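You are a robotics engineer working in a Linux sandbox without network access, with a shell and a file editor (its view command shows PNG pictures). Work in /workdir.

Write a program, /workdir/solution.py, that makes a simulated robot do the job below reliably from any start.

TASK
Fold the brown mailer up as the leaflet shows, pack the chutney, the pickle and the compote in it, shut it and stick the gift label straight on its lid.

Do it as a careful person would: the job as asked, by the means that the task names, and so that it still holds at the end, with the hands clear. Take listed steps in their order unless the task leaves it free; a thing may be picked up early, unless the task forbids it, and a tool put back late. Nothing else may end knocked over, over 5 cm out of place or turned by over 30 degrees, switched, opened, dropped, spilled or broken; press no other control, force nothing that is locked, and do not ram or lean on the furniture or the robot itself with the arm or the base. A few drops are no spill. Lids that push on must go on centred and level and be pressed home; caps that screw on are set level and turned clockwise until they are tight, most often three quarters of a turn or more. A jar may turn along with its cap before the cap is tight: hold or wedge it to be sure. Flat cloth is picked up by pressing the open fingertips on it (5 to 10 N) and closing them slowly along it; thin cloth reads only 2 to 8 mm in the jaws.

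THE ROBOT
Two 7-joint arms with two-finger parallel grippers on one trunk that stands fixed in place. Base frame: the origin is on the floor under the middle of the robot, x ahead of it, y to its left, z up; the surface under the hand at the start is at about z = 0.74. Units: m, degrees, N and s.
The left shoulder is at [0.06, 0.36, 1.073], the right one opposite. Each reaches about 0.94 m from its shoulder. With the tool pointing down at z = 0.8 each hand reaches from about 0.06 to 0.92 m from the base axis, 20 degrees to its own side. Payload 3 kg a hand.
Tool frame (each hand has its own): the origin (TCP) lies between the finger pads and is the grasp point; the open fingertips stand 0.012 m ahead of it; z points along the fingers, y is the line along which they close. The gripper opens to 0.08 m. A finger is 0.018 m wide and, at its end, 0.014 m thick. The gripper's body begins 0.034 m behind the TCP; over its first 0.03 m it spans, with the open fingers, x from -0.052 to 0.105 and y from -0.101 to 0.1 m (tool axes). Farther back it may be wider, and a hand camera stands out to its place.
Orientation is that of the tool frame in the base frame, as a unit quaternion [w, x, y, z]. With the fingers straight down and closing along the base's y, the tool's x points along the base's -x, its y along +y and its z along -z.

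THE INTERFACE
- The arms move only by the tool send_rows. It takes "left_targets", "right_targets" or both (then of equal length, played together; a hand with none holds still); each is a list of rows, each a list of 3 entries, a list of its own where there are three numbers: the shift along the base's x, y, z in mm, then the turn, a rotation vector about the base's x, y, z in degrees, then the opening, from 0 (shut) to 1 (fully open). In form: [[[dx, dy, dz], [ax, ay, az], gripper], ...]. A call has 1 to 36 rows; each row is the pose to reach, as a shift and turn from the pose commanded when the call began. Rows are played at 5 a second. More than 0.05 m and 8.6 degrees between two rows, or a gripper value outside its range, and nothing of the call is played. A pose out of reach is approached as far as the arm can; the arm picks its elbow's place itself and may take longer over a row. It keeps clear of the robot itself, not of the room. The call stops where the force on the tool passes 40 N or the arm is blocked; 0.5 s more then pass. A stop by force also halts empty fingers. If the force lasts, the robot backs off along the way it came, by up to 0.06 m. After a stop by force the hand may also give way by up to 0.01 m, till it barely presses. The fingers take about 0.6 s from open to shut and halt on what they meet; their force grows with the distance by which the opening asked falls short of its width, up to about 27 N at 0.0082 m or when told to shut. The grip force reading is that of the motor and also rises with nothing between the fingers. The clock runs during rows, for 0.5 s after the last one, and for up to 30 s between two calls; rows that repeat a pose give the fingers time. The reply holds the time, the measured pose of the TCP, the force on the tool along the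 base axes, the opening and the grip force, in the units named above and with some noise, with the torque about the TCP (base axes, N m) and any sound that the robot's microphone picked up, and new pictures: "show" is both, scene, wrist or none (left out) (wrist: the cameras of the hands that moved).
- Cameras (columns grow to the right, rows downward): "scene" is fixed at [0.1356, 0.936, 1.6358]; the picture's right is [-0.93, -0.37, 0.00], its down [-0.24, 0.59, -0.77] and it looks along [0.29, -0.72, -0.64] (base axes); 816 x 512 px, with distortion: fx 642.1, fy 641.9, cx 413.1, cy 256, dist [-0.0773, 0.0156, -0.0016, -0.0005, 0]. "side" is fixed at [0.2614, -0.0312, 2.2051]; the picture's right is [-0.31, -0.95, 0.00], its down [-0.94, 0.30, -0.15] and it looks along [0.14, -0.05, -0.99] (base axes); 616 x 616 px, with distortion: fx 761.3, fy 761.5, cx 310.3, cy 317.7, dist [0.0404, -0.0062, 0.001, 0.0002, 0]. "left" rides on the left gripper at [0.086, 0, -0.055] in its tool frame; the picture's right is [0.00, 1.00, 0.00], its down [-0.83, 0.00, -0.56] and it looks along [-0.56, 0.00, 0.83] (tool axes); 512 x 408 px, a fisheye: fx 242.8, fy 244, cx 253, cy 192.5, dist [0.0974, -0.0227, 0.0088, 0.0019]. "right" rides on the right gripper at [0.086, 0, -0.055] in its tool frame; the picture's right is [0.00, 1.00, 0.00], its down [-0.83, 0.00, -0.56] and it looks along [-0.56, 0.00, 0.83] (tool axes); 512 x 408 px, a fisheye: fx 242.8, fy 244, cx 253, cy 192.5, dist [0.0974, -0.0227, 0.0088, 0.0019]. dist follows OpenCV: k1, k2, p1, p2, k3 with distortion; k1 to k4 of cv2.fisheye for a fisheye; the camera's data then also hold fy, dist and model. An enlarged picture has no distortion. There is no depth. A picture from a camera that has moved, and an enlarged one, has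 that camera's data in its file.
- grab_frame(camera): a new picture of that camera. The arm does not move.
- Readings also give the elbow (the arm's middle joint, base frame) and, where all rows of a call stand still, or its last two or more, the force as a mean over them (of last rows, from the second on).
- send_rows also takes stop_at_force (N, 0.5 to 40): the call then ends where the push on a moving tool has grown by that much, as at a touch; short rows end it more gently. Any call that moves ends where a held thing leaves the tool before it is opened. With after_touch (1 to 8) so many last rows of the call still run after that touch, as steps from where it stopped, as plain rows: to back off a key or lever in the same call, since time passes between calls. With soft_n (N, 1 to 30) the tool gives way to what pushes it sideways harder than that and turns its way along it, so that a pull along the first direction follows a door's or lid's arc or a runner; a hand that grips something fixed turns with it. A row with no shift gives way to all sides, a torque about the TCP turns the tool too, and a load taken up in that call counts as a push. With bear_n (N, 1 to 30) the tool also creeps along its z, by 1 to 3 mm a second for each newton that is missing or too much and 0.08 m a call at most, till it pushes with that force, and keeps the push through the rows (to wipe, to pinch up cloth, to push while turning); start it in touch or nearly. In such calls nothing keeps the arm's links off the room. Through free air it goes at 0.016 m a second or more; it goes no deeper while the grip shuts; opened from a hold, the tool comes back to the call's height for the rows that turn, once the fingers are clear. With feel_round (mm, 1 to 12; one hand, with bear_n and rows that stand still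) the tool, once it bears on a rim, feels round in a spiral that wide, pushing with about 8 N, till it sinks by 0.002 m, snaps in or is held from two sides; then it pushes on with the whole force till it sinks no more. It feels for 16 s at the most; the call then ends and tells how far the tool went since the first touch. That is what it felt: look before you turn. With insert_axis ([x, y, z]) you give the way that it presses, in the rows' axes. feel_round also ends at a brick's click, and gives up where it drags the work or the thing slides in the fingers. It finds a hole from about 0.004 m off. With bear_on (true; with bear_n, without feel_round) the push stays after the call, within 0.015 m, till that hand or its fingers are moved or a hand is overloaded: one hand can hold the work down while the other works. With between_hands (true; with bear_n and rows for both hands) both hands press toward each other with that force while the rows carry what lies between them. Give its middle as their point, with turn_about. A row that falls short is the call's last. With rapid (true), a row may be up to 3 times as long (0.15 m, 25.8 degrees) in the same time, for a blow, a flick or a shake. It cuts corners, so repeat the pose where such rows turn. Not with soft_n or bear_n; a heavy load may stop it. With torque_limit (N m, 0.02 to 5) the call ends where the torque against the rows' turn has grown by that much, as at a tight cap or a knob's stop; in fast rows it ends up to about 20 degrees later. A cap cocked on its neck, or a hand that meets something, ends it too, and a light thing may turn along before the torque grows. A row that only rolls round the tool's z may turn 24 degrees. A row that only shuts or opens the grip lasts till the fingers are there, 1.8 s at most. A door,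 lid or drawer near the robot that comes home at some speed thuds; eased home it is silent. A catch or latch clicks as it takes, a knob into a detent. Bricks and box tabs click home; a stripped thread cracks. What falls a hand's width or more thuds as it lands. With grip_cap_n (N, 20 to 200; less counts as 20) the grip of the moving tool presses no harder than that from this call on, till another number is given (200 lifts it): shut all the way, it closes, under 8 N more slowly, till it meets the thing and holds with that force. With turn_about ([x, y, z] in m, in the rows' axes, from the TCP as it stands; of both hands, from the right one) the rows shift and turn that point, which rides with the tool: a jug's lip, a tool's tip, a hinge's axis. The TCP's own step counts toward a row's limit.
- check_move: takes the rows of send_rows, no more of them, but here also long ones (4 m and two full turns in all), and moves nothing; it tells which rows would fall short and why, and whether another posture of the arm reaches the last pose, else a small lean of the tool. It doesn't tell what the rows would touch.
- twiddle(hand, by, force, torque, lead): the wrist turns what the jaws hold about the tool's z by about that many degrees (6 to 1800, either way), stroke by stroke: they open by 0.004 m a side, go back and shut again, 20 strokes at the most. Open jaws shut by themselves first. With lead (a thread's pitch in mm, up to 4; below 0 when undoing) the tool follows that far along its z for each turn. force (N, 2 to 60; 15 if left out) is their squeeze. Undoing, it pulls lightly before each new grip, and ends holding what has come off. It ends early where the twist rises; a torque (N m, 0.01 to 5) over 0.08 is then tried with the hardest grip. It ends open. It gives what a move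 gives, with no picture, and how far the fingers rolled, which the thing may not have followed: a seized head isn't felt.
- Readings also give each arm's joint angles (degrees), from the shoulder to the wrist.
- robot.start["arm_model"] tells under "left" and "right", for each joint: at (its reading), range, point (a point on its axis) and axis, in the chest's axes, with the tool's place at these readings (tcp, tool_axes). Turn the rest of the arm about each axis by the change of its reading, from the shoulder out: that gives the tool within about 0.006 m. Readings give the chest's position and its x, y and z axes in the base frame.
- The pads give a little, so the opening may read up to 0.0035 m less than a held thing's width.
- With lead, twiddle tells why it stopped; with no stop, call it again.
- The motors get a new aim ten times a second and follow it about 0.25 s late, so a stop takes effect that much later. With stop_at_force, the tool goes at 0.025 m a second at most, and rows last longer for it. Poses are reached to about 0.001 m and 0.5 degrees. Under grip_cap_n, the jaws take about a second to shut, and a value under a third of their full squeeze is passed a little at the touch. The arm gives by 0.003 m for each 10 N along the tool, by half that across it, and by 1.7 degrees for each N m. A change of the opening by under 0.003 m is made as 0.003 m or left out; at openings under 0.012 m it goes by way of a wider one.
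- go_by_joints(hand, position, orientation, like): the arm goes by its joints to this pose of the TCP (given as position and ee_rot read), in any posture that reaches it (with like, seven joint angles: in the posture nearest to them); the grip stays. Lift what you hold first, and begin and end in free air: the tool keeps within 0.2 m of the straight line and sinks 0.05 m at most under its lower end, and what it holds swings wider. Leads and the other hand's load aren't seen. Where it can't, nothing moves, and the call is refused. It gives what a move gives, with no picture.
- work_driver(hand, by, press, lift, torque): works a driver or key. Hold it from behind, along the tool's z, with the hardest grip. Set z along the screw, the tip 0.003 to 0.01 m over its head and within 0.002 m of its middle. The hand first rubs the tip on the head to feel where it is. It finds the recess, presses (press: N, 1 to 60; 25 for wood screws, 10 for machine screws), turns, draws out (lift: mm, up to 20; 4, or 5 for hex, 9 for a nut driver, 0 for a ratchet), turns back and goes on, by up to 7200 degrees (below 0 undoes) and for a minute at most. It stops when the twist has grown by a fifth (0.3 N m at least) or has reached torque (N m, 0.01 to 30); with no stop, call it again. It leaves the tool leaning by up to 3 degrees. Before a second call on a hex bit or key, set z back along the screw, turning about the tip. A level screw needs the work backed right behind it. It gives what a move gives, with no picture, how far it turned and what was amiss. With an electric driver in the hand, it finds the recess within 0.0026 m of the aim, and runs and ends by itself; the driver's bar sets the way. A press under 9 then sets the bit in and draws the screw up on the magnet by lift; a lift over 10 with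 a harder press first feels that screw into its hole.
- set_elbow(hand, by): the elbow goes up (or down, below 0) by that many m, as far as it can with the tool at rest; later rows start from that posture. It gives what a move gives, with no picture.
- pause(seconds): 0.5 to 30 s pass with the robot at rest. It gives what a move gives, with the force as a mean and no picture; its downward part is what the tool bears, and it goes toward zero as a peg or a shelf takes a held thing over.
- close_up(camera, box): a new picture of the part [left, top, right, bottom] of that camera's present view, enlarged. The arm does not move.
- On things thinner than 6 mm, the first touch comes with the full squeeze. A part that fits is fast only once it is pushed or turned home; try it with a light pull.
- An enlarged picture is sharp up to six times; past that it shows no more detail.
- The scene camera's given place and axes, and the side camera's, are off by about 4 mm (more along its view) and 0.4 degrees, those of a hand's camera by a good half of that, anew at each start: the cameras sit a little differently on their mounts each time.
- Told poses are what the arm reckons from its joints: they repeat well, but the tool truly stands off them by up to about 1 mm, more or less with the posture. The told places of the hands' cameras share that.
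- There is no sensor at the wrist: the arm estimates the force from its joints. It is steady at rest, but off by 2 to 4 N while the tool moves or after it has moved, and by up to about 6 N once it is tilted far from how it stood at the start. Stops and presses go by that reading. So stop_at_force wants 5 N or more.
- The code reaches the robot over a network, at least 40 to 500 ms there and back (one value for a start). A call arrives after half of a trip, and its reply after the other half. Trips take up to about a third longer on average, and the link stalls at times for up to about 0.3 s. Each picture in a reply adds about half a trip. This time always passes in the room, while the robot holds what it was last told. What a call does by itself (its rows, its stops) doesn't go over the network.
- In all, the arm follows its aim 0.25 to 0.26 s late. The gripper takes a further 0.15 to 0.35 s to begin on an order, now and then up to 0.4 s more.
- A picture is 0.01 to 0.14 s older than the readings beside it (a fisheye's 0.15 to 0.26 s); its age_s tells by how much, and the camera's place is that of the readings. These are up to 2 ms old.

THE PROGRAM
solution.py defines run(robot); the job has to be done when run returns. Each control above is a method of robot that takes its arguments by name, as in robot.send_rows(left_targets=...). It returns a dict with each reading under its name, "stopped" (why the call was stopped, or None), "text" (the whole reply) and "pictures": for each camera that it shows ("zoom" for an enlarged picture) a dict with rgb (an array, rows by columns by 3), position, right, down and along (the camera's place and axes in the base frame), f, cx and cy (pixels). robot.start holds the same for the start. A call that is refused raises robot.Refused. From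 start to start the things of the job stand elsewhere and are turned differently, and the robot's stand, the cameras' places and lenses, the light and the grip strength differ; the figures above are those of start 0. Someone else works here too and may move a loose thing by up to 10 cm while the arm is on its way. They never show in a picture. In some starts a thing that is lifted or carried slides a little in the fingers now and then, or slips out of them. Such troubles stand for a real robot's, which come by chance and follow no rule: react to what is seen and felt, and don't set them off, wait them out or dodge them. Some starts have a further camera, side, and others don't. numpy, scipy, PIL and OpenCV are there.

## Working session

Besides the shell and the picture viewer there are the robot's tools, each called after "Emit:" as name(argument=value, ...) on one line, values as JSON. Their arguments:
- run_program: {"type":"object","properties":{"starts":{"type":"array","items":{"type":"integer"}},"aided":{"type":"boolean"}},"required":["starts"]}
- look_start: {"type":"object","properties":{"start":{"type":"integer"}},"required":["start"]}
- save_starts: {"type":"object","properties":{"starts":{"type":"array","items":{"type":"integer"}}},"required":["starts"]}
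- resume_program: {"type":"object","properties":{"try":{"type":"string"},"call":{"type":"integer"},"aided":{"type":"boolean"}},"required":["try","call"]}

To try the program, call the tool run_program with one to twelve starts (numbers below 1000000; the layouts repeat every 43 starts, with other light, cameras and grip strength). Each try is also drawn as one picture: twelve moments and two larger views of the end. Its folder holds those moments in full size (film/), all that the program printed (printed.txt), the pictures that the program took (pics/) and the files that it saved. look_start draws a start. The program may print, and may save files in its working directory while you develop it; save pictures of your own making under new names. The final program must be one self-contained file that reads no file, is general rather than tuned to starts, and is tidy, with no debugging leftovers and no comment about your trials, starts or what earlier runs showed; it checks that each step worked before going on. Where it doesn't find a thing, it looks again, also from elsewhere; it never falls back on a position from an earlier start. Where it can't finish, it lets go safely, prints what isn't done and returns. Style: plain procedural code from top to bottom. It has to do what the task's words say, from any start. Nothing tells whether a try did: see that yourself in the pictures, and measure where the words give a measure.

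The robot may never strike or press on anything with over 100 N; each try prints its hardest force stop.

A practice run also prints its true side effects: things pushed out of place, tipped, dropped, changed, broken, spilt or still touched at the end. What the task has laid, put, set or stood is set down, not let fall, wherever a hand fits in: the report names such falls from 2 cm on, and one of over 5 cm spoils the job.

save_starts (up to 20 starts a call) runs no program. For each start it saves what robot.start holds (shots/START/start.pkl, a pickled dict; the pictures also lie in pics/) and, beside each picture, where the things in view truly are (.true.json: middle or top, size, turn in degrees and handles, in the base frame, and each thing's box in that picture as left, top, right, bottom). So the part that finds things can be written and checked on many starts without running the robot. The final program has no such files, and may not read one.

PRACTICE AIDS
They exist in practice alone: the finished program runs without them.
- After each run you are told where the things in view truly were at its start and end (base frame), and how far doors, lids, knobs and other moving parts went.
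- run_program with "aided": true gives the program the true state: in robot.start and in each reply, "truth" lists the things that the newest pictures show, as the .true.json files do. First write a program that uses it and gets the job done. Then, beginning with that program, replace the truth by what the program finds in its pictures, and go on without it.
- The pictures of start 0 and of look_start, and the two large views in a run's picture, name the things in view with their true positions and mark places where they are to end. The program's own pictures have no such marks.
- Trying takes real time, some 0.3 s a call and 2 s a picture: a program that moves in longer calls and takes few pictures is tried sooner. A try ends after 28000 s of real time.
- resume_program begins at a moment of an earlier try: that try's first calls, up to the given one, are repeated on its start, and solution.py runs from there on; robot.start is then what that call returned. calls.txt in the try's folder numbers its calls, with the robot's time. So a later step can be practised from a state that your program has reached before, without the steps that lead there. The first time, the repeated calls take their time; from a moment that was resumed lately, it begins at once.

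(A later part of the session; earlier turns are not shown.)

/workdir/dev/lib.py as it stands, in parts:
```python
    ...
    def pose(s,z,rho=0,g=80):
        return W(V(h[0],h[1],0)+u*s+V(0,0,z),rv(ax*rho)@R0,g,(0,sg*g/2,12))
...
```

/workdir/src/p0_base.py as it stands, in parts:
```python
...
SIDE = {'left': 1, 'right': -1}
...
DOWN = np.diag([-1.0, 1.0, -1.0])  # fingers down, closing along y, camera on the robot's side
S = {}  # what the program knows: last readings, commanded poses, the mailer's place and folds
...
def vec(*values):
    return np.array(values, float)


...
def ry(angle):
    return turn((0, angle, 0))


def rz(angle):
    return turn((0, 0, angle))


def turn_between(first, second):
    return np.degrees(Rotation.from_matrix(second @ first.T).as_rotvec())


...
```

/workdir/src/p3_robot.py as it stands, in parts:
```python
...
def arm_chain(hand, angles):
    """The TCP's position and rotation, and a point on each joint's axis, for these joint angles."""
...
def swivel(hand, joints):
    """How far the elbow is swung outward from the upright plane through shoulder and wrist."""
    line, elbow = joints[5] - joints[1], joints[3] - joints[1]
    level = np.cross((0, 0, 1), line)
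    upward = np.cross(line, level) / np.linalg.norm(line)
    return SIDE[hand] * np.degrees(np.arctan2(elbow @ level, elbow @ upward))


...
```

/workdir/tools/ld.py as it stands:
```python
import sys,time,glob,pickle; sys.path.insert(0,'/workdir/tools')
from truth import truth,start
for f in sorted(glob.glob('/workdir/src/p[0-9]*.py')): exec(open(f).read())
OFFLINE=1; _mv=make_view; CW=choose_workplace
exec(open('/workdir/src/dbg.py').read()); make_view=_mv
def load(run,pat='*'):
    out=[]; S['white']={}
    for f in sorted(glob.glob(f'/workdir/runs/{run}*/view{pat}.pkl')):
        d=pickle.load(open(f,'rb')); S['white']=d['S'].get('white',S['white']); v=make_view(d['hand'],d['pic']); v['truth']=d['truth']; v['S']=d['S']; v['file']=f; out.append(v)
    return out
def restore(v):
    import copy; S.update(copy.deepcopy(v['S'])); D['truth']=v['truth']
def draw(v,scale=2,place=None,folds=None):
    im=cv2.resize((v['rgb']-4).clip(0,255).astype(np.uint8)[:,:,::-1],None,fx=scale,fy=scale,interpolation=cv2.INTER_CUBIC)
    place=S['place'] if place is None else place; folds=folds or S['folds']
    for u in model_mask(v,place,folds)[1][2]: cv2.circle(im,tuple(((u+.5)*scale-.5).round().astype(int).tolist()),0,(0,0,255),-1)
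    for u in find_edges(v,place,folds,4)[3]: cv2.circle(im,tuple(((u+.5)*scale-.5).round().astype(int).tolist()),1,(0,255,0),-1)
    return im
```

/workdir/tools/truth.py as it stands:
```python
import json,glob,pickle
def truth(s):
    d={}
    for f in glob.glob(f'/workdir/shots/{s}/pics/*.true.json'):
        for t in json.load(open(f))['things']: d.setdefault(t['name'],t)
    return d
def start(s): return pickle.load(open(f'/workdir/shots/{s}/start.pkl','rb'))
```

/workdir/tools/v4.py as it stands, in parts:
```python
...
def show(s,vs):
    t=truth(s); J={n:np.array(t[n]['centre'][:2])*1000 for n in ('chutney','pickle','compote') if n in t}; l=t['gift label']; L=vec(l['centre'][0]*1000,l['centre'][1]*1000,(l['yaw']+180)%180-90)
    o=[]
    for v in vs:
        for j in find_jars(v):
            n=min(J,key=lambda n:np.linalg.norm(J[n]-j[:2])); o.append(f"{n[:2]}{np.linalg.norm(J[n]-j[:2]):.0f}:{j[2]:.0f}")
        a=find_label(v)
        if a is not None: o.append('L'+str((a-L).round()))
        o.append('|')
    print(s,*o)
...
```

View /workdir/view/out.png

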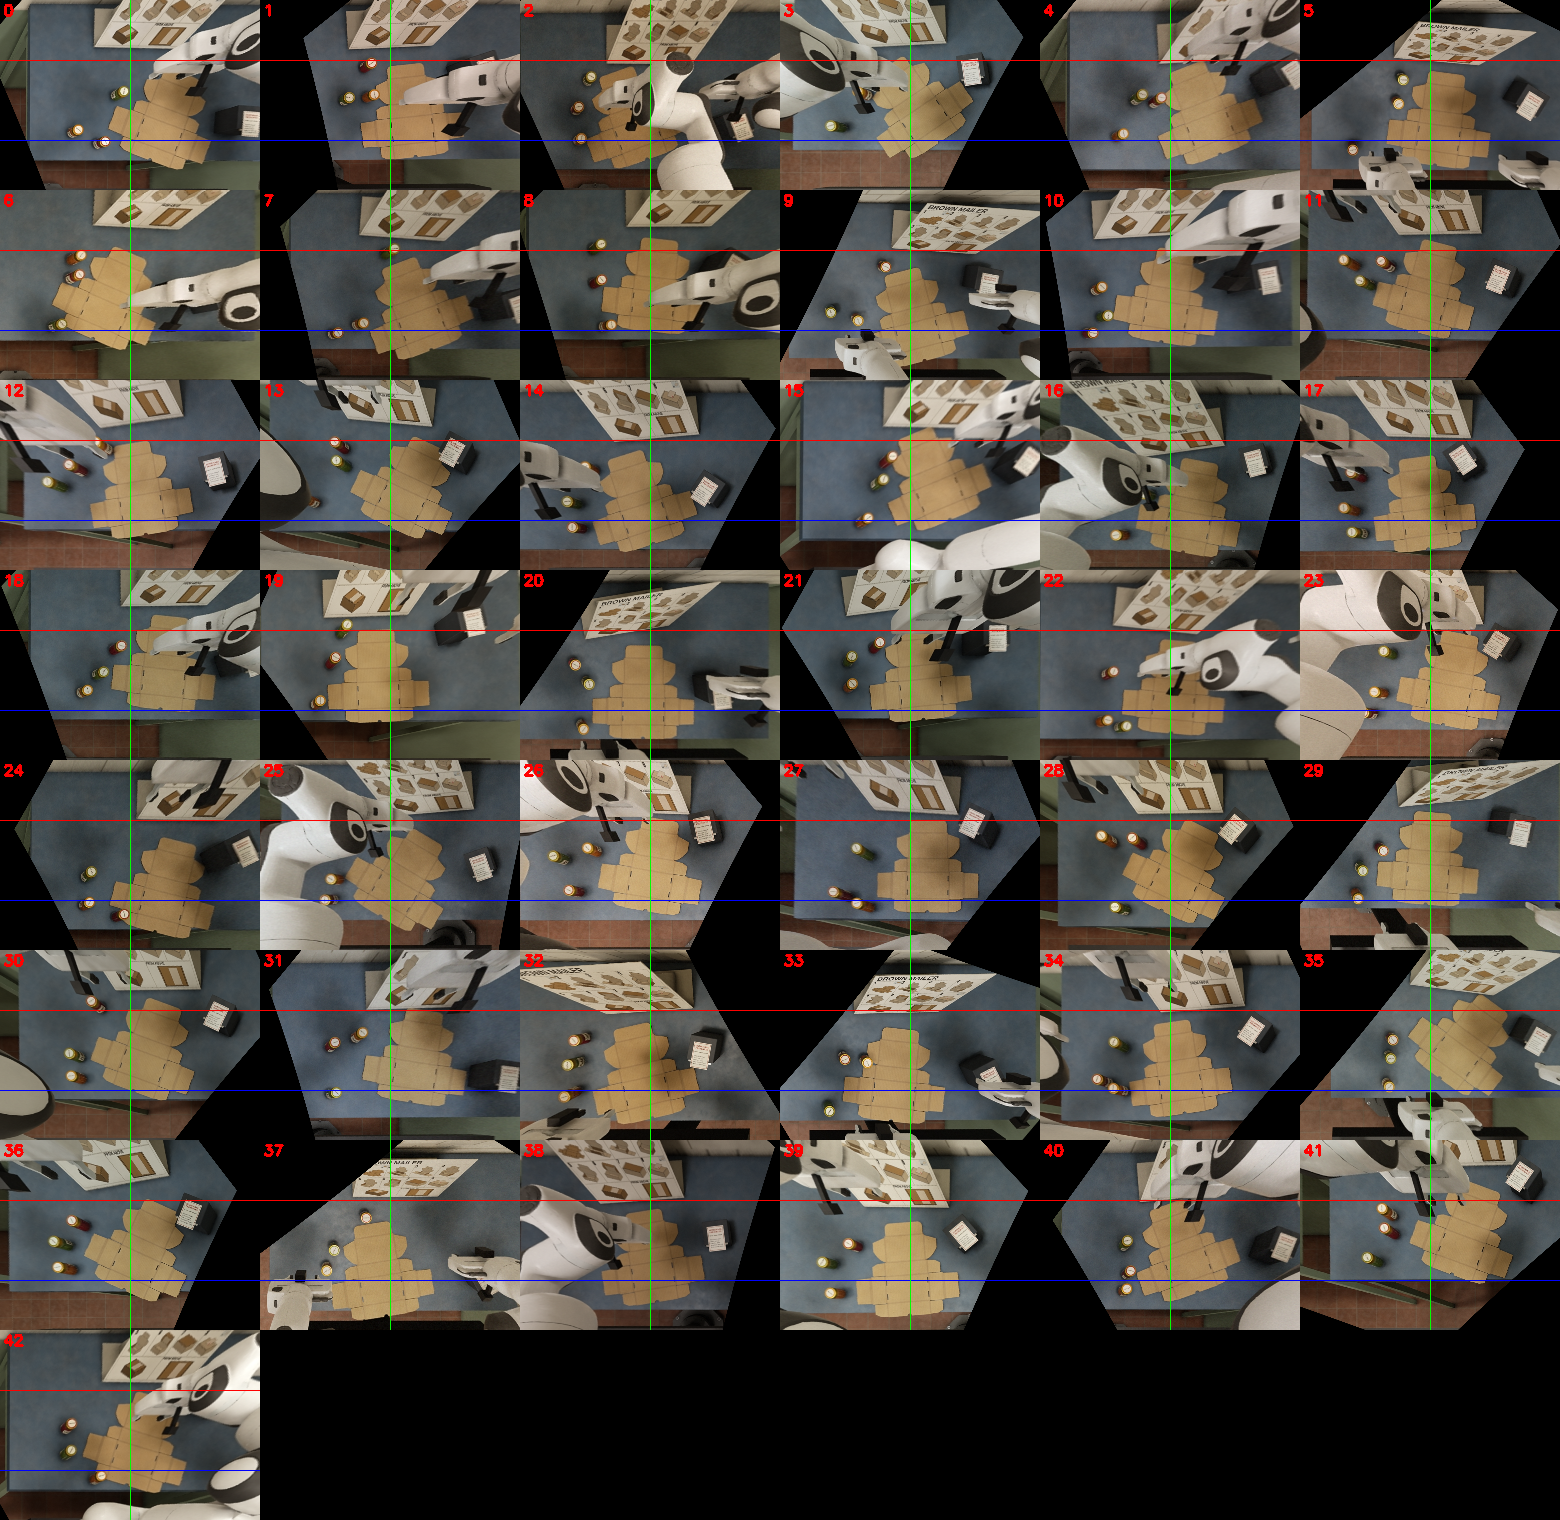

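```bash
cd /workdir; cat > tools/ik.py <<'E'
exec(open('/workdir/tools/ld.py').read()); P=builtins.print
st=start(12); S.update(last=st,arm_model=st['arm_model'],place=vec(470,0,0))
def ik(hand,pose,elbow=20,w=0.2):
    low, high = np.array(S['arm_model'][hand]['range']).T
    def misses(angles):
        position, rotation, joints = arm_chain(hand, angles)
        return np.r_[position - pose[0], 3 * turn_between(pose[1], rotation), w * (swivel(hand, joints) - elbow)]
    ps=[least_squares(misses, vec(0, 25, -10 * SIDE[hand], 130, 0, 25, roll), bounds=(low + 3, high - 3),max_nfev=60) for roll in (-135, -45, 45)]
    b=min(ps,key=lambda p:round(p.cost,2)); j=arm_chain(hand,b.x)[2]
    return np.linalg.norm(b.fun[:6]),b.x,swivel(hand,j),j[5],j[3]
E
cat > tools/v10.py <<'E'
exec(open('/workdir/tools/ik.py').read())
for s in range(43):
    l=truth(s).get('gift label')
    if not l: P(s,'-'); continue
    c=np.array(l['centre'])*1000; yaw=(l['yaw']+90+90)%180-90
    if c[0]>620: continue
    L=rz(yaw); R=L@ry(32-90)@rz(-90)@DOWN; out=''
    for x,z in((-80,10),(-30,100)):
        e,q,sw,w,el=ik('right',(c+L@vec(x,0,z)-R@vec(0,0,12),R),10)
        out+=f' | e{e:.0f} sw{sw:.0f} q{q.round().astype(int)} w{w.round().astype(int)}'
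    P(s,c[:2],yaw,out.replace('  ',' '))
E
python3 tools/v10.py
```

```text
0 [ 458. -481.] -4.0  | e1 sw22 q[-122  21  80 171 152  42 -109] w[ 236 -494 1012] | e0 sw10 q[ 7 -19 -32 167 156 27 -87] w[ 290 -465 1106]
2 [ 435. -367.] 20.0  | e1 sw39 q[-124  38  78 171 135  26 -120] w[ 240 -486 1006] | e1 sw24 q[ 32 -32 -50 171 141 20 -91] w[ 278 -426 1106]
5 [ 602. -409.] -32.0  | e0 sw10 q[ -28  17  35 150 -132  53 -111] w[ 397 -318 1011] | e0 sw10 q[ -70  11  72 147 -126  42 -126] w[ 424 -358 1091]
6 [ 535. -333.] 29.0  | e0 sw10 q[-65 13 49 159 131 43 -87] w[ 341 -435 1016] | e0 sw10 q[ 56 -11 -61 156 130 29 -72] w[ 372 -392 1102]
7 [ 484. -500.] 19.0  | e0 sw10 q[-93 13 48 159 109 44 -81] w[ 272 -558 1015] | e0 sw10 q[ 20 -13 -52 160 107 36 -62] w[ 306 -518 1097]
10 [ 600. -333.] 10.0  | e8 sw-9 q[ 37 14 -36 154 161 46 -73] w[ 381 -357 1015] | e1 sw-5 q[ 67  5 -64 146 161 28 -73] w[ 427 -338 1103]
11 [ 608. -358.] -21.0  | e0 sw10 q[ -27  17  36 151 -141  51 -110] w[ 390 -307 1011] | e0 sw10 q[ -67  11  71 146 -135  38 -124] w[ 425 -340 1093]
12 [ 583. -459.] 14.0  | e0 sw10 q[-62 17 36 150 134 40 -85] w[ 368 -504 1015] | e0 sw10 q[-94 10 77 146 132 27 -71] w[ 410 -473 1102]
14 [ 509. -304.] -34.0  | e0 sw10 q[ -14  14  45 158 -108  63 -107] w[ 311 -202 1012] | e0 sw10 q[ 81 -12 -58 159 -106  56 -125] w[ 334 -246 1093]
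18 [ 603. -486.] 18.0  | e0 sw10 q[-59 20 31 144 123 39 -78] w[ 388 -537 1014] | e0 sw10 q[-78 12 58 141 118 29 -63] w[ 425 -502 1098]
20 [ 500. -280.] 8.0  | e19 sw-20 q[ 101  20 -71 169 -161  49 -74] w[ 268 -262 1005] | e2 sw31 q[ 72 -32 -74 164 -161  35 -136] w[ 328 -365 1085]
22 [ 519. -395.] 39.0  | e0 sw10 q[-71 15 41 155 99 45 -76] w[ 334 -517 1014] | e0 sw10 q[ 47 -11 -67 156 97 39 -59] w[ 353 -470 1095]
24 [ 578. -420.] 26.0  | e0 sw10 q[-60 17 35 150 120 41 -80] w[ 373 -502 1014] | e0 sw10 q[-96 10 80 148 116 31 -64] w[ 405 -461 1098]
25 [ 558. -470.] 19.0  | e0 sw10 q[-69 16 38 152 122 41 -81] w[ 346 -529 1015] | e0 sw10 q[ 69 -10 -90 150 119 31 -65] w[ 382 -492 1099]
31 [ 422. -424.] -8.0  | e17 sw90 q[ 23 -80 -143 171 161  23 -202] w[ 129 -479 889] | e24 sw-9 q[-26 -25 22 171 161 21 -64] w[ 285 -378 1116]
32 [ 604. -302.] -10.0  | e0 sw10 q[ -26  16  37 152 -150  49 -109] w[ 381 -291 1012] | e0 sw10 q[ -65  10  73 146 -143  35 -121] w[ 423 -316 1095]
33 [ 487. -341.] 27.0  | e0 sw10 q[-88 11 67 167 131 45 -90] w[ 292 -440 1016] | e0 sw10 q[ 30 -16 -37 164 131 30 -73] w[ 323 -396 1103]
37 [ 436. -425.] 30.0  | e0 sw10 q[-111  11  66 167 100  47 -82] w[ 240 -525 1015] | e0 sw10 q[ 0 -20 -30 170 99 39 -60] w[ 262 -475 1096]
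38 [ 594. -354.] 7.0  | e10 sw-10 q[ 41 15 -42 155 161 46 -72] w[ 374 -367 1015] | e1 sw-8 q[ 82  8 -80 147 161 29 -69] w[ 420 -346 1101]
39 [ 600. -307.] 39.0  | e0 sw10 q[-43 19 32 146 118 40 -77] w[ 417 -431 1014] | e0 sw10 q[-68 11 65 144 114 31 -62] w[ 438 -385 1097]
40 [ 516. -438.] -21.0  | e0 sw10 q[ -71  11  65 167 -159  53 -104] w[ 302 -379 1013] | e0 sw10 q[ 37 -14 -48 161 -153  34 -116] w[ 340 -411 1098]
```

```bash
cd /workdir; cat > tools/v10.py <<'E'
exec(open('/workdir/tools/ik.py').read())
from multiprocessing import Pool
def one(s):
    l=truth(s).get('gift label'); c=np.array(l['centre'])*1000; yaw=(l['yaw']+90+90)%180-90; out=f'{s} {c[:2]} {yaw}'
    for p in (35,45,55):
        out+=f'\n   p{p}'
        for phi in (-30,0,30):
            L=rz(yaw); R=L@ry(p-90)@rz(-90)@DOWN@ry(phi); out+=f' | {phi}:'
            for x,z in((-70,5),(-30,100)):
                e,q,sw,w,el=ik('right',(c+L@vec(x,0,z)-R@vec(0,0,12),R),10)
                out+=f' e{e:.0f} sw{sw:.0f} {q[3]:.0f},{q[4]:.0f}'
    return out
with Pool(8) as pool:
    for o in pool.map(one,(0,2,20,31,38,37,40)): P(o)
R=ry(45-90)@rz(-90)@DOWN@ry(30); P('phi=30 finger dir',R[:,2],'camera dir',R[:,0])
E
python3 tools/v10.py
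```

```text
0 [ 458. -481.] -4.0
   p35 | -30: e1 sw-6 171,-145 e0 sw10 171,-138 | 0: e0 sw10 170,155 e0 sw10 165,157 | 30: e0 sw10 163,98 e0 sw10 164,92
   p45 | -30: e0 sw10 170,-142 e0 sw10 168,-126 | 0: e0 sw10 165,160 e0 sw10 158,158 | 30: e0 sw10 162,94 e0 sw10 163,82
   p55 | -30: e0 sw10 167,-132 e0 sw10 166,-110 | 0: e0 sw7 159,161 e0 sw10 152,154 | 30: e0 sw10 162,86 e0 sw10 162,68
2 [ 435. -367.] 20.0
   p35 | -30: e5 sw-62 171,-157 e8 sw-27 171,-161 | 0: e1 sw27 171,138 e0 sw17 171,139 | 30: e0 sw10 165,82 e0 sw10 167,77
   p45 | -30: e4 sw-34 171,-161 e1 sw-5 171,-147 | 0: e0 sw10 170,142 e0 sw10 168,132 | 30: e0 sw10 165,79 e0 sw10 167,69
   p55 | -30: e1 sw-6 171,-151 e0 sw3 171,-124 | 0: e0 sw10 165,146 e0 sw10 167,112 | 30: e0 sw10 165,71 e0 sw10 166,57
20 [ 500. -280.] 8.0
   p35 | -30: e0 sw10 164,-122 e0 sw10 163,-114 | 0: e21 sw16 167,-161 e1 sw22 162,-161 | 30: e0 sw10 163,127 e0 sw10 162,120
   p45 | -30: e0 sw10 162,-117 e0 sw10 161,-104 | 0: e2 sw30 163,-161 e0 sw10 155,-158 | 30: e0 sw10 161,123 e0 sw10 160,109
   p55 | -30: e0 sw10 160,-108 e0 sw10 159,-92 | 0: e0 sw10 155,-161 e0 sw10 153,-128 | 30: e0 sw10 159,114 e0 sw10 159,90
31 [ 422. -424.] -8.0
   p35 | -30: e2 sw-36 171,-120 e2 sw-38 171,-121 | 0: e21 sw77 171,161 e17 sw31 171,-161 | 30: e1 sw32 171,111 e2 sw43 171,110
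   p45 | -30: e2 sw-24 171,-120 e2 sw-31 171,-108 | 0: e22 sw-12 171,161 e0 sw18 168,-161 | 30: e1 sw21 171,111 e1 sw45 160,-132
   p55 | -30: e1 sw-11 171,-113 e0 sw-15 165,99 | 0: e1 sw25 170,-161 e0 sw10 163,-149 | 30: e0 sw10 171,105 e1 sw22 159,-117
38 [ 594. -354.] 7.0
   p35 | -30: e0 sw10 153,-138 e0 sw10 150,-128 | 0: e6 sw-18 152,161 e1 sw-5 145,161 | 30: e0 sw10 147,113 e0 sw10 146,105
   p45 | -30: e0 sw10 150,-129 e0 sw10 147,-116 | 0: e1 sw-7 146,161 e0 sw17 138,-161 | 30: e0 sw10 146,105 e0 sw10 145,92
   p55 | -30: e0 sw10 148,-117 e0 sw10 145,-100 | 0: e0 sw16 138,-161 e0 sw6 129,161 | 30: e0 sw10 145,93 e0 sw10 144,74
37 [ 436. -425.] 30.0
   p35 | -30: e2 sw39 171,154 e11 sw9 171,161 | 0: e0 sw10 166,104 e0 sw10 170,97 | 30: e0 sw10 154,58 e0 sw10 156,57
   p45 | -30: e9 sw14 171,161 e2 sw-15 170,161 | 0: e0 sw10 166,106 e0 sw10 170,89 | 30: e0 sw10 155,54 e0 sw10 156,51
   p55 | -30: e7 sw52 171,-161 e0 sw10 165,-160 | 0: e0 sw10 164,105 e0 sw10 171,68 | 30: e0 sw10 156,46 e0 sw10 155,42
40 [ 516. -438.] -21.0
   p35 | -30: e0 sw10 158,-109 e0 sw10 158,-103 | 0: e0 sw10 164,-158 e0 sw10 160,-150 | 30: e0 sw10 163,144 e0 sw10 160,139
   p45 | -30: e0 sw10 157,-104 e0 sw10 156,-94 | 0: e0 sw10 159,-154 e0 sw10 155,-138 | 30: e0 sw10 159,140 e0 sw10 156,128
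   p55 | -30: e0 sw10 155,-95 e0 sw10 153,-83 | 0: e0 sw10 155,-144 e0 sw10 154,-113 | 30: e0 sw10 156,131 e0 sw10 156,107
phi=30 finger dir [ 0.6  0.5 -0.6] camera dir [-0.4  0.9  0.4]
```

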